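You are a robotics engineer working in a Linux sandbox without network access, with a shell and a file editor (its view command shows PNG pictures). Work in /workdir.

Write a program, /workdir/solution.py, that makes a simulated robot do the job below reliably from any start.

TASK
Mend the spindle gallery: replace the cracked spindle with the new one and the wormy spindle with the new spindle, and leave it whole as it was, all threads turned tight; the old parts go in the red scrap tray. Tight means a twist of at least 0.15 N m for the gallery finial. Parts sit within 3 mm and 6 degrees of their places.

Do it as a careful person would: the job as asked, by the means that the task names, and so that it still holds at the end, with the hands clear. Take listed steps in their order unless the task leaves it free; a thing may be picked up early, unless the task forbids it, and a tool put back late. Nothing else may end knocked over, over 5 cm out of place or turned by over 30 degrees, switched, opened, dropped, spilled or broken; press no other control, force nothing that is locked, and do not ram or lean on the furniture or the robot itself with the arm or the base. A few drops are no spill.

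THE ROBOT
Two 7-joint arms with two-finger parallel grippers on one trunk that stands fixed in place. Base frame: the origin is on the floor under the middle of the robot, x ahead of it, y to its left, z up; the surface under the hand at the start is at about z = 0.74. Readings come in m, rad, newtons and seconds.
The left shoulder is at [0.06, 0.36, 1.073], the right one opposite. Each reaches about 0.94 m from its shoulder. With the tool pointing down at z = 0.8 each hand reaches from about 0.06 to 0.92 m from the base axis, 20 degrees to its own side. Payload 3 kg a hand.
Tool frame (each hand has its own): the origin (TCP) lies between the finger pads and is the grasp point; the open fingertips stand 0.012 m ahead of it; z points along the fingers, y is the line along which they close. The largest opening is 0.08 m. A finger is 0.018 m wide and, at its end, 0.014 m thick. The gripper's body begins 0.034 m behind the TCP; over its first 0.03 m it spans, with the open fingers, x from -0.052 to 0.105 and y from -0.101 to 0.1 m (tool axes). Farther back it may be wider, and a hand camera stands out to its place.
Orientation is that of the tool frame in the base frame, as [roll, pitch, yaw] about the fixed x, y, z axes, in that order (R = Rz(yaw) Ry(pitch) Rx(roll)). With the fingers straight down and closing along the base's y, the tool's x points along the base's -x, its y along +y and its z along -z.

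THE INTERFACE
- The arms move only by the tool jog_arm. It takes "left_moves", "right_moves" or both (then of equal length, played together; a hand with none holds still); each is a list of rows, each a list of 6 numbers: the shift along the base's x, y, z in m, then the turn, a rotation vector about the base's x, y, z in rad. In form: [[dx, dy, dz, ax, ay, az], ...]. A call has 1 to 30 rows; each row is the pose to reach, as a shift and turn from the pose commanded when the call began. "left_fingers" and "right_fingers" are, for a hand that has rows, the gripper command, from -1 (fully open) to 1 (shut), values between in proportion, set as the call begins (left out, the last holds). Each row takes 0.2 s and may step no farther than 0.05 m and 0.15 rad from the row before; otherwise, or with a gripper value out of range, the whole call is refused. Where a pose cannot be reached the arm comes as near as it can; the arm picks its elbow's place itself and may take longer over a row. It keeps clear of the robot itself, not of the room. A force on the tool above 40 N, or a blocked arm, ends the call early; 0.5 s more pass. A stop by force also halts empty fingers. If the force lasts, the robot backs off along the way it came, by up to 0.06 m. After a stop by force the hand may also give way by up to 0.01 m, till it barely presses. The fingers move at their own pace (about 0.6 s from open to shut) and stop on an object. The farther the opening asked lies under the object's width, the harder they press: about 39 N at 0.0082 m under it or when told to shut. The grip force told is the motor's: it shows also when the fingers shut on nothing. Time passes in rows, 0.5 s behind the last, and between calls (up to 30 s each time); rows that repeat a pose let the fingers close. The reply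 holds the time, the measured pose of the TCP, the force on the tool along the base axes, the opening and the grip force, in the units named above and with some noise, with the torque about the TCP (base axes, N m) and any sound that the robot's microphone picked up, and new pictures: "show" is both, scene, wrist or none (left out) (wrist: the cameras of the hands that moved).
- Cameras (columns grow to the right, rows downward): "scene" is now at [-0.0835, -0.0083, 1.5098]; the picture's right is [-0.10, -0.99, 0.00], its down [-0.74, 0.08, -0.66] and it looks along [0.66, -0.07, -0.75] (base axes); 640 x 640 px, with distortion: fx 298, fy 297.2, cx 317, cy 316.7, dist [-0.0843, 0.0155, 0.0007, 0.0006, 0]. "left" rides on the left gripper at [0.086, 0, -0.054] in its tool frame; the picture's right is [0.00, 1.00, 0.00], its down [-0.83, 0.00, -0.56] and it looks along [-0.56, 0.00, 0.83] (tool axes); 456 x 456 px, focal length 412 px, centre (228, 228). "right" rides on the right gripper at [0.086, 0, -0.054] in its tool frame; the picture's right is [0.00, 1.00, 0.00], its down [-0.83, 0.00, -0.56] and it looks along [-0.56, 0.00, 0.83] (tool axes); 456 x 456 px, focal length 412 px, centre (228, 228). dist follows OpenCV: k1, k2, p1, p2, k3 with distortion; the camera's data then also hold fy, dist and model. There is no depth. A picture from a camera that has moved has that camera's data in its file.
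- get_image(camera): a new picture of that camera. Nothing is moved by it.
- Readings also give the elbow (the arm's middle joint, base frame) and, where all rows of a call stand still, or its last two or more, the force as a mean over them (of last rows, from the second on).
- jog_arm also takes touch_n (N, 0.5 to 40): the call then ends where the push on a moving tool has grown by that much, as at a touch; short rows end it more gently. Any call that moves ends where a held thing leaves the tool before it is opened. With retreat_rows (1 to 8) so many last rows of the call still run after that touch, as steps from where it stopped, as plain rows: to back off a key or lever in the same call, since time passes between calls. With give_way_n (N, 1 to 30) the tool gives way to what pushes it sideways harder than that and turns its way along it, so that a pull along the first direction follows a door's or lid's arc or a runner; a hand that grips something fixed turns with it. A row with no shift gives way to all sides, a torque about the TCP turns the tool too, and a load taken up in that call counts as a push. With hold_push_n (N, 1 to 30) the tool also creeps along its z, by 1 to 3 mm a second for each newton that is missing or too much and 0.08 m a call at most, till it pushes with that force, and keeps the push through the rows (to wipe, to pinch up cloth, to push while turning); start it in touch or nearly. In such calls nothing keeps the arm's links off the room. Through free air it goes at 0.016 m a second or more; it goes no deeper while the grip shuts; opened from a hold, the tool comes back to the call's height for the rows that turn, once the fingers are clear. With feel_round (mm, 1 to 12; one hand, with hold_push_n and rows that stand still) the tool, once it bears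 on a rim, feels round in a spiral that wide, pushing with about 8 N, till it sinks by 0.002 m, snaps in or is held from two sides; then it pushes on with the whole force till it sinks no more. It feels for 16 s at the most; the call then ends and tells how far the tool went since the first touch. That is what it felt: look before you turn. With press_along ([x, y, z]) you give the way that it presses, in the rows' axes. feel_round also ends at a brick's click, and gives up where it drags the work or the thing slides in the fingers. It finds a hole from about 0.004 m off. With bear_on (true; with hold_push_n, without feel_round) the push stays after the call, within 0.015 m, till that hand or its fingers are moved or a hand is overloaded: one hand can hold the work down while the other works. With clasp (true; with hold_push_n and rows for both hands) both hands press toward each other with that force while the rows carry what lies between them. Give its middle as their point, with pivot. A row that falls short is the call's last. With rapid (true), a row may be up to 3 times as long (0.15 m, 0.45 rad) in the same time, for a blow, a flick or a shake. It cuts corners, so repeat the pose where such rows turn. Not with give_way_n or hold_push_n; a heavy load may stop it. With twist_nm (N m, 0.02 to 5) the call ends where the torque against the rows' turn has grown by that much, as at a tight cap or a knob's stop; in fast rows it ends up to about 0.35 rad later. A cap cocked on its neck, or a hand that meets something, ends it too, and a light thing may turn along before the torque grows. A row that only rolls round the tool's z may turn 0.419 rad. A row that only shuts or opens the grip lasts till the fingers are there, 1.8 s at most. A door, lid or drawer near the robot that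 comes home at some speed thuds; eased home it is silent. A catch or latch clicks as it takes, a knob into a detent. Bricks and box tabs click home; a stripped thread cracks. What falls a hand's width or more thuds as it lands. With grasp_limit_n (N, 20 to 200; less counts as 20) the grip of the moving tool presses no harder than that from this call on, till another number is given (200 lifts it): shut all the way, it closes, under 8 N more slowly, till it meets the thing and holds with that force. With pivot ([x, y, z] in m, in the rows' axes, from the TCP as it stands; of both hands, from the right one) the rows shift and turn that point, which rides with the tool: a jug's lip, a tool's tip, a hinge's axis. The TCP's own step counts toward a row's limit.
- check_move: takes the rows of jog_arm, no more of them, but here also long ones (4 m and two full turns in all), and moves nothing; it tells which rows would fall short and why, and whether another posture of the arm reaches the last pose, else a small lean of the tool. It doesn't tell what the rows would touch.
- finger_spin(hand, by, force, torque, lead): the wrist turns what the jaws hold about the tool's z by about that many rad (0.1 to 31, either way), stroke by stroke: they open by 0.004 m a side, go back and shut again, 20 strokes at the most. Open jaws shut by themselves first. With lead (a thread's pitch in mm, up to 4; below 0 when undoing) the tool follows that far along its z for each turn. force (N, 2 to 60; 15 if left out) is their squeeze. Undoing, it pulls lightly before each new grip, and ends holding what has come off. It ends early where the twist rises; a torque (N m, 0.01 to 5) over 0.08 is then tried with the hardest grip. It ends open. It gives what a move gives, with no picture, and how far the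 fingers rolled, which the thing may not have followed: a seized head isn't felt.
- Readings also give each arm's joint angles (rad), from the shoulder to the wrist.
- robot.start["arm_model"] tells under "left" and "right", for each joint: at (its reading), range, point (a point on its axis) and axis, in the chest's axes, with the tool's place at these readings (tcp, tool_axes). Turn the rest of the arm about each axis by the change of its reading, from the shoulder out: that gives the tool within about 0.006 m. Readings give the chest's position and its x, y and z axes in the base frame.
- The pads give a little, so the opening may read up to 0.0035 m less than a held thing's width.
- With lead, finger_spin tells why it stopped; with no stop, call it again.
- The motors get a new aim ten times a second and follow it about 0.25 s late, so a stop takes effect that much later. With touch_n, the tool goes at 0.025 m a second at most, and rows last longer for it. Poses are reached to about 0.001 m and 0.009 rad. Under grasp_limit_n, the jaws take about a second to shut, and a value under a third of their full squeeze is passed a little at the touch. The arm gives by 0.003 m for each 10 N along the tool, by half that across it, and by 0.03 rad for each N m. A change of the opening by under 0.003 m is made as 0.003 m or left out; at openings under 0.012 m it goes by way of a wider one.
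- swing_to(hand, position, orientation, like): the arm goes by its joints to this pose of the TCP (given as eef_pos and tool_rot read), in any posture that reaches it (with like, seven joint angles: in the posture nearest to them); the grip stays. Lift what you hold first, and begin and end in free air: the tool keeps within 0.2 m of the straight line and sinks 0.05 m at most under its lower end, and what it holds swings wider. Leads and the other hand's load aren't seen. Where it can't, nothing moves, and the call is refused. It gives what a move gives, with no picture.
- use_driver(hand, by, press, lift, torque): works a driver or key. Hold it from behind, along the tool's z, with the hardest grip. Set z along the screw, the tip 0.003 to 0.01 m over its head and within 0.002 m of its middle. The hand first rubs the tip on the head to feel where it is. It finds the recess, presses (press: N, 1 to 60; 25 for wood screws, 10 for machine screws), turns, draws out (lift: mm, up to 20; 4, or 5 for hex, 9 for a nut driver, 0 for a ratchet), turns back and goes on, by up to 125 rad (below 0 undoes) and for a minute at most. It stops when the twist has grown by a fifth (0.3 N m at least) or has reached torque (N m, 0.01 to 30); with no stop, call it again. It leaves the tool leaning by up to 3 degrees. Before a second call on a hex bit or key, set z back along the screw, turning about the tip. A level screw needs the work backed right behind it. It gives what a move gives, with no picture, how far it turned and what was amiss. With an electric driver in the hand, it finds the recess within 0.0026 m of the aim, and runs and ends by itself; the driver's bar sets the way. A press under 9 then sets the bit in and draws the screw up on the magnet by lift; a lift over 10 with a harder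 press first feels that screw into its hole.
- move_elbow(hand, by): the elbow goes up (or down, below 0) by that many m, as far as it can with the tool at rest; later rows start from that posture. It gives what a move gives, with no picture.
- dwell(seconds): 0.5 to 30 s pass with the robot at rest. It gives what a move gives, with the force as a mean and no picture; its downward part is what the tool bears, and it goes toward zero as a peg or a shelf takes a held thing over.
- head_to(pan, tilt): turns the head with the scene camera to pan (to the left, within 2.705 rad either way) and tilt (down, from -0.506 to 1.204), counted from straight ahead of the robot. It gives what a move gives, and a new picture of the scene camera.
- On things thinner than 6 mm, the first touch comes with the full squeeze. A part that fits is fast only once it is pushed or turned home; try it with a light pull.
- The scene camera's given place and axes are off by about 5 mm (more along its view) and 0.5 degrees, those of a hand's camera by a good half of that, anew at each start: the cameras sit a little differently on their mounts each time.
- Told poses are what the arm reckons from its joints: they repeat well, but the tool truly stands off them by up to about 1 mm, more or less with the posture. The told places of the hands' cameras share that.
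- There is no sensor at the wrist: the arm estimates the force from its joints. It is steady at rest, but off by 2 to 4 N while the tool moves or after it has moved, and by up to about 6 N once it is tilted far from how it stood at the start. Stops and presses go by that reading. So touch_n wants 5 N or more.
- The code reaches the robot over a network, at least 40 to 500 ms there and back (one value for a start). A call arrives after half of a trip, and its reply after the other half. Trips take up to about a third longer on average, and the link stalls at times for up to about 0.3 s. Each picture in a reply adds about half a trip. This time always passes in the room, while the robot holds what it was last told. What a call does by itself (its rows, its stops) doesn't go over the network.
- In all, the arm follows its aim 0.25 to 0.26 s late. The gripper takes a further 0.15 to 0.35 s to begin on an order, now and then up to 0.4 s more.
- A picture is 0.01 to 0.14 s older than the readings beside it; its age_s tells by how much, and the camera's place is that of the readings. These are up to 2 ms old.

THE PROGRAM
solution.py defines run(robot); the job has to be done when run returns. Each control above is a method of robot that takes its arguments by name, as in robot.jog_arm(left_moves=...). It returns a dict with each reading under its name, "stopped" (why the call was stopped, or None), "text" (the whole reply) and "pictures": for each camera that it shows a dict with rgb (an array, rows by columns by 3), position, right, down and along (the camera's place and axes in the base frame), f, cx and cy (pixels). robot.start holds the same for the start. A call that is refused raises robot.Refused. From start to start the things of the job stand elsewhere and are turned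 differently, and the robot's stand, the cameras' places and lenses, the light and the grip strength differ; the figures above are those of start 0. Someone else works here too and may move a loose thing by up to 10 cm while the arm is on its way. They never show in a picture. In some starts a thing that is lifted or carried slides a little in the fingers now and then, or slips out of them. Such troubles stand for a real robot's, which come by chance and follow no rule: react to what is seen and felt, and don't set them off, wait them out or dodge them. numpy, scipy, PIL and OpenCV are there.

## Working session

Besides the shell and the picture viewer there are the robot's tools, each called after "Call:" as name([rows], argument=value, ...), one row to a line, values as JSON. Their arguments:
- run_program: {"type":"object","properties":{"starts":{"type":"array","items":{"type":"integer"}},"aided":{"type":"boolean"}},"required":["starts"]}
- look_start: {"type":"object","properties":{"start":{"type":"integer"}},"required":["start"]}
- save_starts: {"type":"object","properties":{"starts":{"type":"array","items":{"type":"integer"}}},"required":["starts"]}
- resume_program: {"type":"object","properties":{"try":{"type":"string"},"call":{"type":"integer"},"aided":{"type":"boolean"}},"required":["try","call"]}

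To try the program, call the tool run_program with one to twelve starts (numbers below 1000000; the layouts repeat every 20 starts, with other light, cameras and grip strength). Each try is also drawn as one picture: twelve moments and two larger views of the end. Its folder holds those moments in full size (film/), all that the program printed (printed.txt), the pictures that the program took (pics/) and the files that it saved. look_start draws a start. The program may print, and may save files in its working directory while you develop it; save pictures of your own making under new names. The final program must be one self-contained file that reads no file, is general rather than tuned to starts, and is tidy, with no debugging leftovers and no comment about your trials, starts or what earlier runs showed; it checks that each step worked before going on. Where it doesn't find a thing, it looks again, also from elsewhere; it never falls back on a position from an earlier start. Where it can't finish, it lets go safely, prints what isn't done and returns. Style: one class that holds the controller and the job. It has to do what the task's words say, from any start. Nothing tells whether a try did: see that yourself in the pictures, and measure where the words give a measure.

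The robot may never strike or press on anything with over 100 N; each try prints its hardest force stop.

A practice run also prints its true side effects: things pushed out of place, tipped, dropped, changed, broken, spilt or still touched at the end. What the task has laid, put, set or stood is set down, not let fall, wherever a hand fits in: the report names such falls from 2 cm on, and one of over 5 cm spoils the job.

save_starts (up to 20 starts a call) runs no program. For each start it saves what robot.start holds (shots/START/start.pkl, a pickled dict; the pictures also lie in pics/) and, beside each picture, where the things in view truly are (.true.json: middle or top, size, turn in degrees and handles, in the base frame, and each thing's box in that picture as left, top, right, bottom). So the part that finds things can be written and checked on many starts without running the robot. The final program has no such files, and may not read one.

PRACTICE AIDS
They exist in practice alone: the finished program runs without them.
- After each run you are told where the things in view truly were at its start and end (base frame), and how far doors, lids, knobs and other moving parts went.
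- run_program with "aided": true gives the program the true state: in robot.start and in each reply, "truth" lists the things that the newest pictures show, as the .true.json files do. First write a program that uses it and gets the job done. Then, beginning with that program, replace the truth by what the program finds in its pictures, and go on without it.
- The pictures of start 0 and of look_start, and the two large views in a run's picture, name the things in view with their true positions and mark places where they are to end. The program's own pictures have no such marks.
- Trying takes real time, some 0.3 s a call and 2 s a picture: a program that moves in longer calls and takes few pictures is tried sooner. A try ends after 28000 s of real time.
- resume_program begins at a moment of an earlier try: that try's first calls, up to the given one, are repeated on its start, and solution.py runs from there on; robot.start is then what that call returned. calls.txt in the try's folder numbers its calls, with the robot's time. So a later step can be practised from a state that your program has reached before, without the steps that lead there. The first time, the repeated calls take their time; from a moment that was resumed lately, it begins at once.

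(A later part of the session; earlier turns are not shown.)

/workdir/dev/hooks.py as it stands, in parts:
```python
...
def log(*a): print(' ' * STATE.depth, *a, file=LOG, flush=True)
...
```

Call:
run_program(starts=[72,73,74,75,76,77,78,79,80,81], aided=true)

```text
start 72: the program ran to its end; ended at 1054 s after 426 calls; force stops 0; side effects: none; picture: runs/024_start72/film.png
truly, at the start (base frame, m): spindle middle [0.515, 0.085, 0.808], turned -90.0 degrees; spindle middle [0.67, -0.053, 0.818], turned -90.0 degrees; spindle middle [0.515, 0.025, 0.808], turned -90.0 degrees; spindle middle [0.67, -0.207, 0.818], turned -90.0 degrees; top rail middle [0.67, -0.105, 0.869], turned -90.0 degrees; gallery finial middle [0.67, -0.105, 0.891], turned -90.0 degrees; cracked spindle middle [0.67, -0.003, 0.818], turned -90.0 degrees; wormy spindle middle [0.67, -0.157, 0.818], turned -90.0 degrees; scrap tray top [0.504, -0.268, 0.744], turned -74.0 degrees; red scrap tray middle [0.504, -0.268, 0.757], turned -74.0 degrees; gallery base middle [0.67, -0.105, 0.817], turned -90.0 degrees; red tape gun middle [0.614, 0.334, 0.769], turned 10.0 degrees; spindle gallery leaflet middle [0.859, -0.079, 0.873], turned -91.0 degrees
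truly, at the end (base frame, m): spindle middle [0.515, 0.085, 0.808], turned -90.0 degrees; spindle middle [0.67, -0.052, 0.818], turned -89.0 degrees; spindle middle [0.515, 0.025, 0.808], turned -90.0 degrees; spindle middle [0.67, -0.206, 0.818], turned -96.0 degrees; top rail middle [0.669, -0.103, 0.869], turned -90.0 degrees; cracked spindle middle [0.67, -0.002, 0.818], turned -90.0 degrees; wormy spindle middle [0.67, -0.156, 0.818], turned -90.0 degrees; scrap tray top [0.504, -0.268, 0.744], turned -74.0 degrees; red scrap tray middle [0.504, -0.268, 0.757], turned -74.0 degrees; brown carton right bottom flap middle [0.492, 0.555, 0.745], turned to -0.0 degrees (shut 90.0, open 0.0); brown carton back bottom flap middle [0.488, 0.585, 0.751], turned to 0.0 degrees (shut 90.0, open 0.0); red tape gun middle [0.614, 0.334, 0.769], turned 10.0 degrees; brown carton back wall middle [0.58, 0.585, 0.751], turned to 178.0 degrees (shut 90.0, open 0.0)
truly, parts that move: brown carton right bottom flap turns from 90 (shut) to 0 (open) degrees: -0 at the start, -0 to -0 on the way, -0 at the end; brown carton back bottom flap turns from 90 (shut) to 0 (open) degrees: 0 at the start, 0 to 0 on the way, 0 at the end; brown carton back wall turns from 90 (shut) to 0 (open) degrees: 178 at the start, 178 to 178 on the way, 178 at the end; brown carton right wall turns from 90 (shut) to 0 (open) degrees: 2 at the start, 2 to 2 on the way, 2 at the end
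Setback: the finial is not where it was measured.
Setback: the finial is not to be seen on its stud.
Setback: the finial is not to be found.
Setback: there is no getting at the finial where it lies.
Setback: the finial does not come into the open.
Setback: there is no getting at the finial where it lies.
Giving up: too many setbacks in one step.
Not done: the cracked spindle is not in the tray; the cracked spindle is not replaced; the wormy spindle is not in the tray; the wormy spindle is not replaced; the finial is not tight.

start 73: the program ran to its end; ended at 996 s after 374 calls; force stops 0; side effects: none; picture: runs/024_start73/film.png
truly, at the start (base frame, m): spindle middle [0.465, 0.185, 0.808], turned -90.0 degrees; spindle middle [0.62, 0.047, 0.818], turned -90.0 degrees; spindle middle [0.465, 0.125, 0.808], turned -90.0 degrees; spindle middle [0.62, -0.107, 0.818], turned -90.0 degrees; top rail middle [0.62, -0.005, 0.869], turned -90.0 degrees; gallery finial middle [0.62, -0.005, 0.891], turned -90.0 degrees; cracked spindle middle [0.62, 0.097, 0.818], turned -90.0 degrees; wormy spindle middle [0.62, -0.057, 0.818], turned -90.0 degrees; scrap tray top [0.467, -0.104, 0.744], turned -95.0 degrees; red tape gun middle [0.564, 0.434, 0.769], turned 10.0 degrees; gallery base middle [0.62, -0.005, 0.817], turned -90.0 degrees; red scrap tray middle [0.467, -0.104, 0.757], turned -95.0 degrees
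truly, at the end (base frame, m): spindle middle [0.62, -0.056, 0.818], turned -94.0 degrees; spindle middle [0.619, 0.048, 0.818], turned -90.0 degrees; spindle middle [0.62, 0.098, 0.818], turned -93.0 degrees; spindle middle [0.619, -0.106, 0.818], turned -90.0 degrees; top rail middle [0.619, -0.003, 0.869], turned -90.0 degrees; gallery finial middle [0.619, -0.004, 0.891], turned 153.0 degrees; cracked spindle middle [0.456, -0.131, 0.754], turned -155.0 degrees; wormy spindle middle [0.493, -0.091, 0.754], turned 175.0 degrees; scrap tray top [0.467, -0.104, 0.744], turned -95.0 degrees; red tape gun middle [0.564, 0.434, 0.769], turned 10.0 degrees; brown carton right bottom flap middle [0.442, 0.655, 0.745], turned to -0.0 degrees (shut 90.0, open 0.0); brown carton back bottom flap middle [0.438, 0.685, 0.751], turned to 0.0 degrees (shut 90.0, open 0.0); brown carton right wall middle [0.53, 0.655, 0.745], turned to 2.0 degrees (shut 90.0, open 0.0)
truly, parts that move: brown carton right bottom flap turns from 90 (shut) to 0 (open) degrees: -0 at the start, -0 to -0 on the way, -0 at the end; brown carton back bottom flap turns from 90 (shut) to 0 (open) degrees: 0 at the start, 0 to 0 on the way, 0 at the end; brown carton right wall turns from 90 (shut) to 0 (open) degrees: 2 at the start, 2 to 2 on the way, 2 at the end
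Setback: the top rail slipped out of the right hand.
The gallery is mended.

start 74: the program ran to its end; ended at 1756 s after 859 calls; force stops 1, the hardest at 40 N; side effects: none; picture: runs/024_start74/film.png
truly, at the start (base frame, m): spindle middle [0.515, 0.235, 0.808], turned -90.0 degrees; spindle middle [0.67, 0.097, 0.818], turned -90.0 degrees; spindle middle [0.515, 0.175, 0.808], turned -90.0 degrees; spindle middle [0.67, -0.057, 0.818], turned -90.0 degrees; top rail middle [0.67, 0.045, 0.869], turned -90.0 degrees; gallery finial middle [0.67, 0.045, 0.891], turned -90.0 degrees; cracked spindle middle [0.67, 0.147, 0.818], turned -90.0 degrees; wormy spindle middle [0.67, -0.007, 0.818], turned -90.0 degrees; scrap tray top [0.497, -0.13, 0.744], turned -86.0 degrees; red scrap tray middle [0.497, -0.13, 0.757], turned -86.0 degrees; red tape gun middle [0.614, 0.484, 0.769], turned 10.0 degrees; gallery base middle [0.67, 0.045, 0.817], turned -90.0 degrees
truly, at the end (base frame, m): spindle middle [0.669, -0.007, 0.818], turned -90.0 degrees; spindle middle [0.669, 0.098, 0.818], turned -90.0 degrees; spindle middle [0.669, 0.148, 0.818], turned -90.0 degrees; spindle middle [0.669, -0.056, 0.818], turned -90.0 degrees; top rail middle [0.67, 0.046, 0.869], turned -90.0 degrees; gallery finial middle [0.549, 0.046, 0.751], turned 32.0 degrees; cracked spindle middle [0.474, -0.14, 0.754], turned -176.0 degrees; wormy spindle middle [0.522, -0.133, 0.754], turned 169.0 degrees; scrap tray top [0.497, -0.13, 0.744], turned -86.0 degrees; red tape gun middle [0.614, 0.484, 0.769], turned 10.0 degrees
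Setback: the scrap tray is not to be found.
Setback: the finial slipped out of the right hand.
Setback: the finial cannot be brought into a proper grip.
Setback: the finial cannot be brought into a proper grip.
Setback: the finial slipped out of the right hand.
Setback: the finial slipped out of the right hand.
Setback: the finial cannot be brought into a proper grip.
Giving up: too many setbacks in one step.
Not done: the finial is not tight.

start 75: the program ran to its end; ended at 402 s after 226 calls; force stops 0; side effects: none; picture: runs/024_start75/film.png
truly, at the start (base frame, m): spindle middle [0.565, 0.135, 0.808], turned -90.0 degrees; spindle middle [0.72, -0.003, 0.818], turned -90.0 degrees; spindle middle [0.565, 0.075, 0.808], turned -90.0 degrees; spindle middle [0.72, -0.157, 0.818], turned -90.0 degrees; top rail middle [0.72, -0.055, 0.869], turned -90.0 degrees; gallery finial middle [0.72, -0.055, 0.891], turned -90.0 degrees; cracked spindle middle [0.72, 0.047, 0.818], turned -90.0 degrees; wormy spindle middle [0.72, -0.107, 0.818], turned -90.0 degrees; scrap tray top [0.558, -0.238, 0.744], turned -90.0 degrees; red scrap tray middle [0.558, -0.238, 0.757], turned -90.0 degrees; gallery base middle [0.72, -0.055, 0.817], turned -90.0 degrees; red tape gun middle [0.664, 0.384, 0.769], turned 10.0 degrees
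truly, at the end (base frame, m): spindle middle [0.565, 0.135, 0.808], turned -90.0 degrees; spindle middle [0.72, -0.003, 0.818], turned -90.0 degrees; spindle middle [0.565, 0.075, 0.808], turned -90.0 degrees; spindle middle [0.72, -0.157, 0.818], turned -90.0 degrees; top rail middle [0.72, -0.055, 0.869], turned -90.0 degrees; gallery finial middle [0.72, -0.055, 0.891], turned -90.0 degrees; cracked spindle middle [0.72, 0.047, 0.818], turned -90.0 degrees; wormy spindle middle [0.72, -0.107, 0.818], turned -90.0 degrees; scrap tray top [0.558, -0.238, 0.744], turned -90.0 degrees; red scrap tray middle [0.558, -0.238, 0.757], turned -90.0 degrees; brown carton right bottom flap middle [0.543, 0.605, 0.745], turned to -0.0 degrees (shut 90.0, open 0.0); red tape gun middle [0.664, 0.384, 0.769], turned 10.0 degrees; brown carton back bottom flap middle [0.539, 0.635, 0.751], turned to 0.0 degrees (shut 90.0, open 0.0)
truly, parts that move: brown carton right bottom flap turns from 90 (shut) to 0 (open) degrees: -0 at the start, -0 to -0 on the way, -0 at the end; brown carton back bottom flap turns from 90 (shut) to 0 (open) degrees: 0 at the start, 0 to 0 on the way, 0 at the end
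Setback: the finial is not where it was measured.
Setback: the finial is not where it was measured.
Setback: the finial is not where it was measured.
Setback: the finial is not where it was measured.
Setback: the finial is not where it was measured.
Setback: the finial is not where it was measured.
Giving up: too many setbacks in one step.
Not done: the cracked spindle is not in the tray; the cracked spindle is not replaced; the wormy spindle is not in the tray; the wormy spindle is not replaced; the finial is not tight.

start 76: the program ran to its end; ended at 1020 s after 379 calls; force stops 0; side effects: none; picture: runs/024_start76/film.png
truly, at the start (base frame, m): spindle middle [0.515, 0.135, 0.808], turned -90.0 degrees; spindle middle [0.67, -0.003, 0.818], turned -90.0 degrees; spindle middle [0.515, 0.075, 0.808], turned -90.0 degrees; spindle middle [0.67, -0.157, 0.818], turned -90.0 degrees; top rail middle [0.67, -0.055, 0.869], turned -90.0 degrees; gallery finial middle [0.67, -0.055, 0.891], turned -90.0 degrees; cracked spindle middle [0.67, 0.047, 0.818], turned -90.0 degrees; wormy spindle middle [0.67, -0.107, 0.818], turned -90.0 degrees; scrap tray top [0.51, -0.176, 0.744], turned -90.0 degrees; red scrap tray middle [0.51, -0.176, 0.757], turned -90.0 degrees; red tape gun middle [0.614, 0.384, 0.769], turned 10.0 degrees; gallery base middle [0.67, -0.055, 0.817], turned -90.0 degrees
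truly, at the end (base frame, m): spindle middle [0.67, -0.108, 0.818], turned -106.0 degrees; spindle middle [0.671, -0.004, 0.818], turned -101.0 degrees; spindle middle [0.671, 0.047, 0.818], turned -105.0 degrees; spindle middle [0.67, -0.158, 0.818], turned -80.0 degrees; top rail middle [0.669, -0.056, 0.869], turned -90.0 degrees; gallery finial middle [0.67, -0.056, 0.891], turned -59.0 degrees; cracked spindle middle [0.496, -0.148, 0.754], turned -30.0 degrees; wormy spindle middle [0.51, -0.2, 0.754], turned 149.0 degrees; scrap tray top [0.51, -0.176, 0.744], turned -90.0 degrees; red tape gun middle [0.614, 0.384, 0.769], turned 10.0 degrees; brown carton right bottom flap middle [0.493, 0.605, 0.745], turned to -0.0 degrees (shut 90.0, open 0.0); brown carton back bottom flap middle [0.489, 0.635, 0.751], turned to 0.0 degrees (shut 90.0, open 0.0); red scrap tray middle [0.51, -0.176, 0.757], turned -90.0 degrees; brown carton back wall middle [0.58, 0.635, 0.751], turned to 178.0 degrees (shut 90.0, open 0.0)
truly, parts that move: brown carton right bottom flap turns from 90 (shut) to 0 (open) degrees: -0 at the start, -0 to -0 on the way, -0 at the end; brown carton back bottom flap turns from 90 (shut) to 0 (open) degrees: 0 at the start, 0 to 0 on the way, 0 at the end; brown carton right wall turns from 90 (shut) to 0 (open) degrees: 2 at the start, 2 to 2 on the way, 2 at the end; brown carton back wall turns from 90 (shut) to 0 (open) degrees: 178 at the start, 178 to 178 on the way, 178 at the end
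Setback: the top rail slipped out of the right hand.
The gallery is mended.

start 77: the program ran to its end; ended at 995 s after 364 calls; force stops 0; side effects: none; picture: runs/024_start77/film.png
truly, at the start (base frame, m): spindle middle [0.515, 0.235, 0.808], turned -90.0 degrees; spindle middle [0.67, 0.097, 0.818], turned -90.0 degrees; spindle middle [0.515, 0.175, 0.808], turned -90.0 degrees; spindle middle [0.67, -0.057, 0.818], turned -90.0 degrees; top rail middle [0.67, 0.045, 0.869], turned -90.0 degrees; gallery finial middle [0.67, 0.045, 0.891], turned -90.0 degrees; cracked spindle middle [0.67, 0.147, 0.818], turned -90.0 degrees; wormy spindle middle [0.67, -0.007, 0.818], turned -90.0 degrees; scrap tray top [0.503, -0.034, 0.744], turned -84.0 degrees; red tape gun middle [0.614, 0.484, 0.769], turned 10.0 degrees; red scrap tray middle [0.503, -0.034, 0.757], turned -84.0 degrees; gallery base middle [0.67, 0.045, 0.817], turned -90.0 degrees; brown carton right bottom flap middle [0.492, 0.705, 0.745], turned to -0.0 degrees (shut 90.0, open 0.0); brown carton right top flap middle [0.667, 0.705, 0.745], turned to -0.0 degrees (shut 90.0, open 0.0); brown carton back wall middle [0.58, 0.735, 0.751], turned to 178.0 degrees (shut 90.0, open 0.0); brown carton back bottom flap middle [0.488, 0.735, 0.751], turned to 0.0 degrees (shut 90.0, open 0.0)
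truly, at the end (base frame, m): spindle middle [0.67, -0.007, 0.818], turned -91.0 degrees; spindle middle [0.67, 0.097, 0.818], turned -91.0 degrees; spindle middle [0.67, 0.147, 0.818], turned -89.0 degrees; spindle middle [0.67, -0.057, 0.818], turned -91.0 degrees; top rail middle [0.669, 0.046, 0.869], turned -90.0 degrees; gallery finial middle [0.67, 0.045, 0.891], turned -61.0 degrees; cracked spindle middle [0.507, -0.011, 0.754], turned 30.0 degrees; wormy spindle middle [0.487, -0.057, 0.754], turned -159.0 degrees; scrap tray top [0.503, -0.034, 0.744], turned -84.0 degrees; red tape gun middle [0.614, 0.484, 0.769], turned 10.0 degrees
truly, parts that move: brown carton right bottom flap turns from 90 (shut) to 0 (open) degrees: -0 at the start, -0 to -0 on the way, -0 at the end; brown carton right top flap turns from 90 (shut) to 0 (open) degrees: -0 at the start, -0 to -0 on the way, -0 at the end; brown carton back wall turns from 90 (shut) to 0 (open) degrees: 178 at the start, 178 to 178 on the way, 178 at the end; brown carton back bottom flap turns from 90 (shut) to 0 (open) degrees: 0 at the start, 0 to 0 on the way, 0 at the end
The gallery is mended.

start 78: the program ran to its end; ended at 953 s after 389 calls; force stops 0; side effects: none; picture: runs/024_start78/film.png
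truly, at the start (base frame, m): spindle middle [0.515, 0.135, 0.808], turned -90.0 degrees; spindle middle [0.67, -0.003, 0.818], turned -90.0 degrees; spindle middle [0.515, 0.075, 0.808], turned -90.0 degrees; spindle middle [0.67, -0.157, 0.818], turned -90.0 degrees; top rail middle [0.67, -0.055, 0.869], turned -90.0 degrees; gallery finial middle [0.67, -0.055, 0.891], turned -90.0 degrees; cracked spindle middle [0.67, 0.047, 0.818], turned -90.0 degrees; wormy spindle middle [0.67, -0.107, 0.818], turned -90.0 degrees; scrap tray top [0.501, -0.204, 0.744], turned -83.0 degrees; red scrap tray middle [0.501, -0.204, 0.757], turned -83.0 degrees; gallery base middle [0.67, -0.055, 0.817], turned -90.0 degrees; red tape gun middle [0.614, 0.384, 0.769], turned 10.0 degrees
truly, at the end (base frame, m): spindle middle [0.67, -0.107, 0.818], turned -92.0 degrees; spindle middle [0.67, -0.003, 0.818], turned -87.0 degrees; spindle middle [0.67, 0.047, 0.818], turned -89.0 degrees; spindle middle [0.67, -0.157, 0.818], turned -91.0 degrees; top rail middle [0.67, -0.056, 0.869], turned -90.0 degrees; gallery finial middle [0.67, -0.055, 0.891], turned -31.0 degrees; cracked spindle middle [0.526, -0.199, 0.754], turned -26.0 degrees; wormy spindle middle [0.484, -0.191, 0.754], turned 157.0 degrees; scrap tray top [0.501, -0.204, 0.744], turned -83.0 degrees; red tape gun middle [0.614, 0.384, 0.769], turned 10.0 degrees; brown carton right bottom flap middle [0.492, 0.605, 0.745], turned to -0.0 degrees (shut 90.0, open 0.0); red scrap tray middle [0.501, -0.204, 0.757], turned -83.0 degrees; brown carton back bottom flap middle [0.488, 0.635, 0.751], turned to 0.0 degrees (shut 90.0, open 0.0); brown carton back wall middle [0.58, 0.635, 0.751], turned to 178.0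 degrees (shut 90.0, open 0.0)
truly, parts that move: brown carton right bottom flap turns from 90 (shut) to 0 (open) degrees: -0 at the start, -0 to -0 on the way, -0 at the end; brown carton back bottom flap turns from 90 (shut) to 0 (open) degrees: 0 at the start, 0 to 0 on the way, 0 at the end; brown carton back wall turns from 90 (shut) to 0 (open) degrees: 178 at the start, 178 to 178 on the way, 178 at the end
Setback: the top rail slipped out of the right hand.
The gallery is mended.

start 79: the program ran to its end; ended at 1016 s after 395 calls; force stops 0; side effects: none; picture: runs/024_start79/film.png
truly, at the start (base frame, m): spindle middle [0.465, 0.185, 0.808], turned -90.0 degrees; spindle middle [0.62, 0.047, 0.818], turned -90.0 degrees; spindle middle [0.465, 0.125, 0.808], turned -90.0 degrees; spindle middle [0.62, -0.107, 0.818], turned -90.0 degrees; top rail middle [0.62, -0.005, 0.869], turned -90.0 degrees; gallery finial middle [0.62, -0.005, 0.891], turned -90.0 degrees; cracked spindle middle [0.62, 0.097, 0.818], turned -90.0 degrees; wormy spindle middle [0.62, -0.057, 0.818], turned -90.0 degrees; scrap tray top [0.464, -0.131, 0.744], turned -77.0 degrees; red tape gun middle [0.564, 0.434, 0.769], turned 10.0 degrees; gallery base middle [0.62, -0.005, 0.817], turned -90.0 degrees; red scrap tray middle [0.464, -0.131, 0.757], turned -77.0 degrees; spindle gallery leaflet middle [0.819, 0.091, 0.873], turned -82.0 degrees
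truly, at the end (base frame, m): spindle middle [0.62, -0.058, 0.818], turned -90.0 degrees; spindle middle [0.621, 0.046, 0.818], turned -87.0 degrees; spindle middle [0.62, 0.097, 0.818], turned -91.0 degrees; spindle middle [0.619, -0.107, 0.818], turned -84.0 degrees; top rail middle [0.62, -0.006, 0.869], turned -90.0 degrees; gallery finial middle [0.62, -0.005, 0.891], turned 140.0 degrees; cracked spindle middle [0.489, -0.164, 0.754], turned 156.0 degrees; wormy spindle middle [0.444, -0.129, 0.754], turned -172.0 degrees; scrap tray top [0.464, -0.131, 0.744], turned -77.0 degrees; red tape gun middle [0.564, 0.434, 0.769], turned 10.0 degrees; brown carton right bottom flap middle [0.442, 0.655, 0.745], turned to -0.0 degrees (shut 90.0, open 0.0); brown carton back bottom flap middle [0.438, 0.685, 0.751], turned to 0.0 degrees (shut 90.0, open 0.0); brown carton right wall middle [0.53, 0.655, 0.745], turned to 2.0 degrees (shut 90.0, open 0.0)
truly, parts that move: brown carton right bottom flap turns from 90 (shut) to 0 (open) degrees: -0 at the start, -0 to -0 on the way, -0 at the end; brown carton back bottom flap turns from 90 (shut) to 0 (open) degrees: 0 at the start, 0 to 0 on the way, 0 at the end; brown carton right wall turns from 90 (shut) to 0 (open) degrees: 2 at the start, 2 to 2 on the way, 2 at the end
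Setback: the top rail slipped out of the right hand.
Setback: the tray is no longer where it was seen.
The gallery is mended.

start 80: the program ran to its end; ended at 943 s after 377 calls; force stops 0; side effects: none; picture: runs/024_start80/film.png
truly, at the start (base frame, m): spindle middle [0.515, 0.185, 0.808], turned -90.0 degrees; spindle middle [0.67, 0.047, 0.818], turned -90.0 degrees; spindle middle [0.515, 0.125, 0.808], turned -90.0 degrees; spindle middle [0.67, -0.107, 0.818], turned -90.0 degrees; top rail middle [0.67, -0.005, 0.869], turned -90.0 degrees; gallery finial middle [0.67, -0.005, 0.891], turned -90.0 degrees; cracked spindle middle [0.67, 0.097, 0.818], turned -90.0 degrees; wormy spindle middle [0.67, -0.057, 0.818], turned -90.0 degrees; scrap tray top [0.497, -0.109, 0.744], turned -90.0 degrees; spindle gallery leaflet middle [0.837, -0.047, 0.873], turned -93.0 degrees; gallery base middle [0.67, -0.005, 0.817], turned -90.0 degrees; red scrap tray middle [0.497, -0.109, 0.757], turned -90.0 degrees; red tape gun middle [0.614, 0.434, 0.769], turned 10.0 degrees
truly, at the end (base frame, m): spindle middle [0.669, -0.057, 0.818], turned -102.0 degrees; spindle middle [0.67, 0.047, 0.818], turned -97.0 degrees; spindle middle [0.67, 0.097, 0.818], turned -105.0 degrees; spindle middle [0.669, -0.106, 0.818], turned -97.0 degrees; top rail middle [0.669, -0.004, 0.869], turned -90.0 degrees; gallery finial middle [0.67, -0.004, 0.891], turned -55.0 degrees; cracked spindle middle [0.499, -0.097, 0.754], turned -151.0 degrees; wormy spindle middle [0.471, -0.134, 0.754], turned -166.0 degrees; scrap tray top [0.497, -0.109, 0.744], turned -90.0 degrees; red tape gun middle [0.614, 0.434, 0.769], turned 10.0 degrees
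truly, parts that move: brown carton right bottom flap turns from 90 (shut) to 0 (open) degrees: -0 at the start, -0 to -0 on the way, -0 at the end; brown carton back bottom flap turns from 90 (shut) to 0 (open) degrees: 0 at the start, 0 to 0 on the way, 0 at the end
The top rail slipped out of the right hand; it will be picked up again.
The gallery is mended.

start 81: the program ran to its end; ended at 1074 s after 397 calls; force stops 0; side effects: none; picture: runs/024_start81/film.png
truly, at the start (base frame, m): spindle middle [0.515, 0.135, 0.808], turned -90.0 degrees; spindle middle [0.67, -0.003, 0.818], turned -90.0 degrees; spindle middle [0.515, 0.075, 0.808], turned -90.0 degrees; spindle middle [0.67, -0.157, 0.818], turned -90.0 degrees; top rail middle [0.67, -0.055, 0.869], turned -90.0 degrees; gallery finial middle [0.67, -0.055, 0.891], turned -90.0 degrees; cracked spindle middle [0.67, 0.047, 0.818], turned -90.0 degrees; wormy spindle middle [0.67, -0.107, 0.818], turned -90.0 degrees; scrap tray top [0.512, -0.159, 0.744], turned -85.0 degrees; red scrap tray middle [0.512, -0.159, 0.757], turned -85.0 degrees; red tape gun middle [0.614, 0.384, 0.769], turned 10.0 degrees; gallery base middle [0.67, -0.055, 0.817], turned -90.0 degrees
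truly, at the end (base frame, m): spindle middle [0.67, -0.107, 0.818], turned -84.0 degrees; spindle middle [0.671, -0.003, 0.818], turned -88.0 degrees; spindle middle [0.671, 0.046, 0.818], turned -93.0 degrees; spindle middle [0.67, -0.157, 0.818], turned -91.0 degrees; top rail middle [0.669, -0.055, 0.869], turned -90.0 degrees; gallery finial middle [0.67, -0.056, 0.891], turned -30.0 degrees; cracked spindle middle [0.499, -0.134, 0.754], turned -25.0 degrees; wormy spindle middle [0.514, -0.182, 0.754], turned 155.0 degrees; scrap tray top [0.512, -0.159, 0.744], turned -85.0 degrees; red tape gun middle [0.614, 0.384, 0.769], turned 10.0 degrees; brown carton right bottom flap middle [0.493, 0.605, 0.745], turned to -0.0 degrees (shut 90.0, open 0.0); brown carton back bottom flap middle [0.489, 0.635, 0.751], turned to 0.0 degrees (shut 90.0, open 0.0); brown carton right wall middle [0.58, 0.605, 0.745], turned to 2.0 degrees (shut 90.0, open 0.0); red scrap tray middle [0.512, -0.159, 0.757], turned -85.0 degrees; brown carton back wall middle [0.58, 0.635, 0.751], turned to 178.0 degrees (shut 90.0, open 0.0)
truly, parts that move: brown carton right bottom flap turns from 90 (shut) to 0 (open) degrees: -0 at the start, -0 to -0 on the way, -0 at the end; brown carton back bottom flap turns from 90 (shut) to 0 (open) degrees: 0 at the start, 0 to 0 on the way, 0 at the end; brown carton back wall turns from 90 (shut) to 0 (open) degrees: 178 at the start, 178 to 178 on the way, 178 at the end; brown carton right wall turns from 90 (shut) to 0 (open) degrees: 2 at the start, 2 to 2 on the way, 2 at the end
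The gallery is mended.
```

```bash
cd /workdir; cat dev/sh.sh; grep -n "XX\|^ *> [a-z_]*finial" runs/024_start75/log.txt | head -30; grep -n "XX" runs/024_start72/log.txt runs/024_start74/log.txt | cut -c1-200
```

```text
#!/bin/bash
# sh.sh run from to [keep]
sed -n "$2,$3p" runs/*$1/log.txt | python3 -c "
import sys,re
for l in sys.stdin:
    l=l.rstrip()
    if ' pic ' in l:
        a,_,b=l.partition('|'); l=a+'|'+';'.join(x for x in b.split(';') if re.search(sys.argv[1],x))
    l=re.sub(r' q \[.*?\]','',l); l=re.sub(r'(?<![0-9])0\.','.',l).replace('  ',' ').replace('jog_ ','').replace(\"'\",'').replace('the force on the tool changed by as much as was asked; the commanded pose now lies on the','touch')
    print(l[:${5:-200}])
" "${4:-finial}"
130: > remove_finial
131:  > track_finial
132:  > unscrew_finial
133:   > hover_over_finial
169:   > centre_on_finial
176:    XX centre_on_finial the finial is not where it was measured
178: > remove_finial
179:  > track_finial
180:  > unscrew_finial
181:   > hover_over_finial
217:   > centre_on_finial
224:    XX centre_on_finial the finial is not where it was measured
226: > remove_finial
227:  > track_finial
228:  > unscrew_finial
229:   > hover_over_finial
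265:   > centre_on_finial
272:    XX centre_on_finial the finial is not where it was measured
274: > remove_finial
275:  > track_finial
276:  > unscrew_finial
277:   > hover_over_finial
313:   > centre_on_finial
320:    XX centre_on_finial the finial is not where it was measured
322: > remove_finial
323:  > track_finial
324:  > unscrew_finial
325:   > hover_over_finial
361:   > centre_on_finial
368:    XX centre_on_finial the finial is not where it was measured
runs/024_start72/log.txt:229:    XX centre_on_finial the finial is not where it was measured
runs/024_start72/log.txt:268:    XX hover_over_finial the finial is not to be seen on its stud
runs/024_start72/log.txt:613:    XX find the finial is not to be found
runs/024_start72/log.txt:776:      XX plan_shove there is no getting at the finial where it lies
runs/024_start72/log.txt:1040:    XX pick_up the finial does not come into the open
runs/024_start72/log.txt:1186:      XX plan_shove there is no getting at the finial where it lies
runs/024_start74/log.txt:355:     XX seek the scrap tray is not to be found
runs/024_start74/log.txt:755:   XX start_finial the finial slipped out of the right hand
runs/024_start74/log.txt:1034:    XX hold the finial cannot be brought into a proper grip
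runs/024_start74/log.txt:1310:    XX hold the finial cannot be brought into a proper grip
runs/024_start74/log.txt:1505:     XX pick_up the finial slipped out of the right hand
runs/024_start74/log.txt:1570:     XX pick_up the finial slipped out of the right hand
runs/024_start74/log.txt:1845:    XX hold the finial cannot be brought into a proper grip
```

```bash
cd /workdir && n=$(grep -n "> remove_finial" runs/024_start75/log.txt | head -1 | cut -d: -f1); sed -n "$n,$((n+60))p" runs/024_start75/log.txt | cut -c1-230; ls runs/024_start75/pics | head -80 | tr '\n' ' '
```

```text
 > remove_finial
  > track_finial
  > unscrew_finial
   > hover_over_finial
    > park right
       #72 137.7s jog_ r n13  -> [0.4203, -0.41, 1.0997] [3.135, 0.002, -3.14] F [-0.9, -1.2, 0.3] Tz -0.01 o 0.0794 0.1 q [1.1, -1.1, -0.9, 2.5, -0.8, 1.6, 0.6]
       #73 139.5s swin r n0 {'position': [0.42, -0.41, 1.1], 'orientation': [3.141592653589793, 0.0, 3.141592653589793], 'like': [0.6, -0.75, -0.6, 2.55, -0.45, 1.27, 0.3]} -> [0.4204, -0.4094, 1.1006] [3.14, -0.004, -3.138] F [-0
    > look_over_middle
       #74 140.9s jog_ r n1 {'right_fingers': -0.25} -> [0.4203, -0.4097, 1.0996] [3.14, -0.002, -3.138] F [-0.1, -0.5, 1.1] Tz 0.08 o 0.0498 0.1 q [0.6, -0.8, -0.6, 2.5, -0.4, 1.3, 0.2]
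       #75 144.4s jog_ r n13  -> [0.7183, -0.0549, 0.9432] [-3.14, 0.003, 2.002] F [-0.8, -0.4, 0.8] Tz -0.11 o 0.0498 0.1 q [0.8, 0.7, -0.5, 1.4, 0.3, 1.1, 1.4]
       #76 145.3s jog_ r n1  -> [0.7185, -0.0566, 0.9317] [-3.14, -0.002, 2.0] F [0.2, -0.9, -0.9] Tz -0.15 o 0.0498 0.0 q [0.8, 0.7, -0.5, 1.4, 0.4, 1.1, 1.4]
       #77 pic right | sp [0.565, 0.135, 0.808] y-90 t0; sp [0.72, -0.003, 0.818] y-90 t0; sp [0.565, 0.075, 0.808] y-90 t0; sp [0.72, -0.157, 0.818] y-90 t0; top rail [0.72, -0.055, 0.869] y-90 t0; finial [0.72, -0.055, 0.891] y-
       #78 146.8s jog_ r n1  -> [0.7194, -0.0563, 0.9425] [-3.14, 0.0, 2.0] F [0.8, -1.7, -1.2] Tz -0.34 o 0.0498 0.0 q [0.8, 0.7, -0.5, 1.4, 0.3, 1.1, 1.4]
       #79 150.3s jog_ r n13  -> [0.7183, -0.0548, 0.9429] [3.141, -0.004, -2.709] F [-0.5, -1.8, 0.2] Tz -0.19 o 0.0498 0.1 q [0.6, 0.7, -0.2, 1.4, 0.1, 1.1, -0.1]
       #80 151.5s jog_ r n1  -> [0.7186, -0.0552, 0.9319] [-3.14, 0.005, -2.707] F [-1.6, -1.4, -0.3] Tz -0.07 o 0.0498 0.0 q [0.6, 0.7, -0.2, 1.4, 0.2, 1.0, -0.1]
       #81 pic right | sp [0.565, 0.135, 0.808] y-90 t0; sp [0.72, -0.003, 0.818] y-90 t0; sp [0.565, 0.075, 0.808] y-90 t0; sp [0.72, -0.157, 0.818] y-90 t0; top rail [0.72, -0.055, 0.869] y-90 t0; finial [0.72, -0.055, 0.891] y-
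       #82 152.9s jog_ r n1  -> [0.7182, -0.0555, 0.942] [-3.14, 0.003, -2.707] F [0.7, -2.1, -0.2] Tz -0.06 o 0.0498 0.0 q [0.6, 0.7, -0.2, 1.4, 0.2, 1.1, -0.1]
       #83 156.3s jog_ r n13  -> [0.7197, -0.056, 0.9431] [3.142, 0.0, -1.134] F [-0.6, -2.1, -2.1] Tz -0.11 o 0.0498 0.1 q [0.4, 0.7, 0.1, 1.4, -0.1, 1.1, -1.5]
       #84 157.3s jog_ r n1  -> [0.7182, -0.054, 0.9321] [3.142, -0.002, -1.136] F [-0.8, -1.5, 0.4] Tz -0.13 o 0.0498 0.1 q [0.4, 0.7, 0.1, 1.4, -0.1, 1.0, -1.5]
       #85 pic right | sp [0.565, 0.135, 0.808] y-90 t0; sp [0.72, -0.003, 0.818] y-90 t0; sp [0.565, 0.075, 0.808] y-90 t0; sp [0.72, -0.157, 0.818] y-90 t0; top rail [0.72, -0.055, 0.869] y-90 t0; finial [0.72, -0.055, 0.891] y-
       #86 158.7s jog_ r n1  -> [0.7179, -0.0544, 0.942] [3.14, -0.002, -1.136] F [0.2, -1.9, -0.8] Tz -0.17 o 0.0498 0.0 q [0.4, 0.7, 0.1, 1.4, -0.1, 1.1, -1.5]
       #87 162.1s jog_ r n13  -> [0.7197, -0.0557, 0.9431] [3.142, 0.003, 0.431] F [0.8, -1.7, 0.1] Tz -0.06 o 0.0498 0.0 q [0.2, 0.7, 0.3, 1.4, -0.2, 1.1, -3.0]
       #88 163.1s jog_ r n1  -> [0.7185, -0.0552, 0.9316] [-3.141, 0.004, 0.428] F [0.9, -1.8, -0.7] Tz -0.01 o 0.0498 0.1 q [0.2, 0.7, 0.3, 1.4, -0.3, 1.1, -3.0]
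       #89 pic right | sp [0.565, 0.135, 0.808] y-90 t0; sp [0.72, -0.003, 0.818] y-90 t0; sp [0.565, 0.075, 0.808] y-90 t0; sp [0.72, -0.157, 0.818] y-90 t0; top rail [0.72, -0.055, 0.869] y-90 t0; finial [0.72, -0.055, 0.891] y-
    < look_over_middle [4]
    > measure_base [4]
        fit teal <[ 0.7187 -0.0551  0.7528] h0.1 t0.1> s0.88 c0.58
        fit teal <[ 0.7187 -0.0551  0.7528] h0.1 t0.1> s0.88 c0.58
        fit teal <[ 0.7187 -0.0551  0.7528] h0.1 t0.1> s0.88 c0.58
        fit teal <[ 0.7187 -0.055   0.7528] h0.1 t0.1> s0.88 c0.58
        fit teal <[ 0.7187 -0.0551  0.7528] h0.1 t0.1> s0.88 c0.58
    < measure_base <[ 0.7187 -0.0551  0.7528] h0.1 t0.1>
       fit gold <[ 0.7187 -0.0549  0.8773] h0.1 t0.0> s0.80 c0.31
       fit gold <[ 0.7187 -0.0549  0.8774] h0.1 t0.0> s0.80 c0.31
       fit gold <[ 0.7187 -0.0548  0.8822] h0.1 t0.0> s0.26 c0.19
      #90 167.3s jog_ r n1 {'right_fingers': 0.0} -> [0.7183, -0.0552, 0.9317] [3.138, -0.002, 0.435] F [0.3, -0.9, -0.1] Tz -0.07 o 0.0395 0.1 q [0.2, 0.7, 0.3, 1.4, -0.3, 1.1, -3.0]
      #91 168.3s jog_ r n1  -> [0.7181, -0.0552, 0.9425] [3.138, -0.002, 0.435] F [-0.1, -0.6, 0.4] Tz -0.22 o 0.0395 0.0 q [0.2, 0.7, 0.3, 1.4, -0.3, 1.1, -3.0]
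      #92 171.8s jog_ r n13  -> [0.7192, -0.0542, 0.9431] [-3.141, 0.005, -1.143] F [-0.1, -2.2, -0.1] Tz -0.23 o 0.0395 0.1 q [0.4, 0.7, 0.1, 1.4, -0.0, 1.1, -1.5]
      #93 172.8s jog_ r n1  -> [0.7183, -0.0555, 0.9273] [-3.136, -0.005, -1.131] F [0.0, -1.5, -0.4] Tz -0.16 o 0.0395 0.0 q [0.4, 0.7, 0.1, 1.4, -0.1, 1.0, -1.6]
   > centre_on_finial
      #94 pic right | sp [0.565, 0.135, 0.808] y-90 t0; sp [0.72, -0.003, 0.818] y-90 t0; sp [0.565, 0.075, 0.808] y-90 t0; sp [0.72, -0.157, 0.818] y-90 t0; top rail [0.72, -0.055, 0.869] y-90 t0; finial [0.72, -0.055, 0.891] y-9
       fit gold <[ 0.7186 -0.055   0.8767] h0.1 t0.1> s0.83 c0.14
       fit gold <[ 0.7186 -0.0551  0.8768] h0.1 t0.1> s0.84 c0.14
       fit gold <[ 0.7186 -0.0551  0.8796] h0.1 t0.1> s0.25 c0.11
       fit gold <[ 0.7187 -0.055   0.882 ] h0.1 t0.0> s0.23 c0.13
      #95 174.3s jog_ r n1 {'right_fingers': 0.0} -> [0.7186, -0.0556, 0.9265] [-3.136, -0.005, -1.131] F [0.6, -1.7, -0.7] Tz -0.15 o 0.0395 0.1 q [0.4, 0.7, 0.1, 1.4, -0.1, 1.0, -1.6]
    XX centre_on_finial the finial is not where it was measured
   #96 176.3s jog_ r n4 {'touch_n': 20} -> [0.7183, -0.0554, 0.956] [-3.136, -0.005, -1.131] F [1.8, -1.2, 0.1] Tz -0.21 o 0.0395 0.0 q [0.4, 0.7, 0.1, 1.4, -0.1, 1.1, -1.6]
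 > remove_finial
  > track_finial
  > unscrew_finial
   > hover_over_finial
    > park right
       #97 180.7s jog_ r n17  -> [0.4198, -0.4098, 1.1003] [3.138, 0.0, 3.138] F [0.4, -1.5, -0.3] Tz -0.08 o 0.0395 0.1 q [0.1, -0.6, -0.2, 2.6, -0.1, 1.2, -0.0]
       #98 182.6s swin r n0 {'position': [0.42, -0.41, 1.1], 'orientation': [3.141592653589793, 0.0, 3.141592653589793], 'like': [0.6, -0.75, -0.6, 2.55, -0.45, 1.27, 0.3]} -> [0.4198, -0.4098, 1.1004] [-3.142, 0.001, 3.138] F [0.
    > look_over_middle
       #99 183.9s jog_ r n1 {'right_fingers': -0.25} -> [0.4199, -0.4099, 1.1004] [3.14, 0.001, 3.138] F [0.3, -1.8, -0.8] Tz -0.1 o 0.0498 0.0 q [0.6, -0.8, -0.6, 2.6, -0.4, 1.3, 0.2]
       #100 187.3s jog_ r n13  -> [0.7192, -0.0549, 0.9424] [-3.141, -0.002, 2.002] F [-0.6, -1.9, 0.4] Tz -0.26 o 0.0498 0.0 q [0.8, 0.7, -0.5, 1.4, 0.4, 1.1, 1.4]
       #101 188.3s jog_ r n1  -> [0.7185, -0.0558, 0.9324] [3.138, -0.004, 2.007] F [-0.4, -1.2, 1.3] Tz -0.14 o 0.0498 0.0 q [0.8, 0.7, -0.5, 1.4, 0.4, 1.1, 1.4]
       #102 pic right | sp [0.565, 0.135, 0.808] y-90 t0; sp [0.72, -0.003, 0.818] y-90 t0; sp [0.565, 0.075, 0.808] y-90 t0; sp [0.72, -0.157, 0.818] y-90 t0; top rail [0.72, -0.055, 0.869] y-90 t0; finial [0.72, -0.055, 0.891] y
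       #103 189.8s jog_ r n1  -> [0.7181, -0.0559, 0.9416] [3.14, -0.002, 2.007] F [-0.9, -0.5, -0.3] Tz -0.14 o 0.0498 0.0 q [0.8, 0.7, -0.5, 1.4, 0.4, 1.1, 1.4]
000_left.json 000_left.png 000_right.json 000_right.png 000_scene.json 000_scene.png 006_scene.json 006_scene.png 007_scene.json 007_scene.png 010_left.json 010_left.png 012_left.json 012_left.png 015_left.json 015_left.png 018_left.json 018_left.png 023_left.json 023_left.png 037_left.json 037_left.png 042_left.json 042_left.png 046_left.json 046_left.png 050_right.json 050_right.png 052_right.json 052_right.png 055_right.json 055_right.png 057_right.json 057_right.png 060_right.json 060_right.png 062_right.json 062_right.png 076_right.json 076_right.png 082_right.json 082_right.png 085_right.json 085_right.png 087_right.json 087_right.png 089_right.json 089_right.png 097_right.json 097_right.png 101_right.json 101_right.png 106_right.json 106_right.png 110_right.json 110_right.png 116_right.json 116_right.png 126_right.json 126_right.png 130_right.json 130_right.png 135_right.json 135_right.png 139_right.json 139_right.png 145_right.json 145_right.png 154_right.json 154_right.png 159_right.json 159_right.png 163_right.json 163_right.png 168_right.json 168_right.png 173_right.json 173_right.png 182_right.json 182_right.png 
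```

```bash
cd /workdir && cat dev/mont.py; cat dev/pf.py | head -40; python3 - <<'E'
from PIL import Image
import glob
fs=['runs/024_start75/pics/110_right.png','runs/024_start75/pics/116_right.png']
for r in ('72','74','73','76'):
    import re
    L=open(f'runs/024_start{r}/log.txt').read().split('\n')
    i=[k for k,l in enumerate(L) if '> centre_on_finial' in l][0]
    print(r,L[i+1][:40]); print('\n'.join(L[i+2:i+6]))
E
ls runs/024_start72/pics | grep png | tr '\n' ' '
```

```text
import cv2, sys, glob, numpy as np
def mont(files, out, cols=4, scale=1.0, rot=False):
    ims=[]
    for f in files:
        im=cv2.imread(f)
        if rot and 'scene' not in f: im=cv2.rotate(im,cv2.ROTATE_180)
        im=cv2.resize(im,(int(456*scale),int(456*scale)),interpolation=cv2.INTER_CUBIC)
        cv2.putText(im,f.split('/')[-1][:-4],(3,14),0,0.5,(0,255,255),1)
        ims.append(im)
    while len(ims)%cols: ims.append(np.zeros_like(ims[0]))
    cv2.imwrite(out,np.vstack([np.hstack(ims[i:i+cols]) for i in range(0,len(ims),cols)]))
if __name__=='__main__':
    mont(sys.argv[4:], sys.argv[1], int(sys.argv[2]), float(sys.argv[3]), True)
exec(open('dev/t8.py').read())
run = sorted(glob.glob('runs/*%s*' % sys.argv[1]))[-1]; want = list(map(int, sys.argv[2:]))
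print(*[p.file for p in pics(run) if p.call in want])
72       #94 pic right | sp [0.515, 0.085, 
       fit gold <[ 0.6689 -0.1064  0.8774] h0.0 t0.1> s0.80 c0.58
       fit gold <[ 0.669  -0.1065  0.8776] h0.0 t0.1> s0.81 c0.58
       fit gold <[ 0.669  -0.1065  0.8777] h0.0 t0.1> s0.81 c0.58
       fit gold <[ 0.669  -0.1064  0.8821] h0.0 t0.0> s0.20 c0.32
74       #94 pic right | sp [0.515, 0.235, 
       fit gold <[0.6693 0.045  0.8778] h0.0 t0.1> s0.75 c0.61
       fit gold <[0.6693 0.0449 0.8779] h0.0 t0.1> s0.75 c0.60
       fit gold <[0.6694 0.0449 0.878 ] h0.0 t0.1> s0.76 c0.60
       fit gold <[0.6694 0.0449 0.8825] h0.0 t0.1> s0.24 c0.32
73       #94 pic right | sp [0.465, 0.185, 
       fit gold <[ 0.6191 -0.0038  0.877 ] h0.0 t0.1> s0.83 c0.65
       fit gold <[ 0.6191 -0.0039  0.8772] h0.0 t0.1> s0.83 c0.65
       fit gold <[ 0.6191 -0.004   0.8773] h0.0 t0.2> s0.84 c0.65
       fit gold <[ 0.6193 -0.0036  0.8821] h0.0 t0.0> s0.26 c0.41
76       #94 pic right | sp [0.515, 0.135, 
       fit gold <[ 0.6698 -0.0541  0.8766] h0.2 t0.1> s0.66 c0.74
       fit gold <[ 0.6699 -0.0542  0.8768] h0.2 t0.2> s0.66 c0.74
       fit gold <[ 0.6699 -0.0542  0.8769] h0.2 t0.2> s0.68 c0.74
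       fit gold <[ 0.6698 -0.054   0.8813] h0.2 t0.0> s0.18 c0.41
000_left.png 000_right.png 000_scene.png 006_scene.png 007_scene.png 010_left.png 012_left.png 015_left.png 018_left.png 023_left.png 037_left.png 042_left.png 045_left.png 049_right.png 051_right.png 054_right.png 057_right.png 059_right.png 062_right.png 075_right.png 081_right.png 084_right.png 086_right.png 088_right.png 095_right.png 100_right.png 105_right.png 109_right.png 115_right.png 125_right.png 133_right.png 143_right.png 146_right.png 157_right.png 161_right.png 165_right.png 170_right.png 177_right.png 180_right.png 182_right.png 184_right.png 189_right.png 192_right.png 194_right.png 196_right.png 201_right.png 203_right.png 205_right.png 208_right.png 213_right.png 215_right.png 217_right.png 219_right.png 225_right.png 227_right.png 229_right.png 231_right.png 235_right.png 237_right.png 240_right.png 242_right.png 248_right.png 251_right.png 253_right.png 255_right.png 260_right.png 262_right.png 264_right.png 267_right.png 272_right.png 274_right.png 276_right.png 278_right.png 295_right.png 297_right.png 299_right.png 301_right.png 319_right.png 321_right.png 323_right.png 326_right.png 344_right.png 346_right.png 348_right.png 350_right.png 369_right.png 371_right.png 373_right.png 375_right.png 394_right.png 396_right.png 398_right.png 400_right.png 429_right.png 431_right.png 434_right.png 436_right.png 457_right.png 459_right.png 461_right.png 463_right.png 
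```

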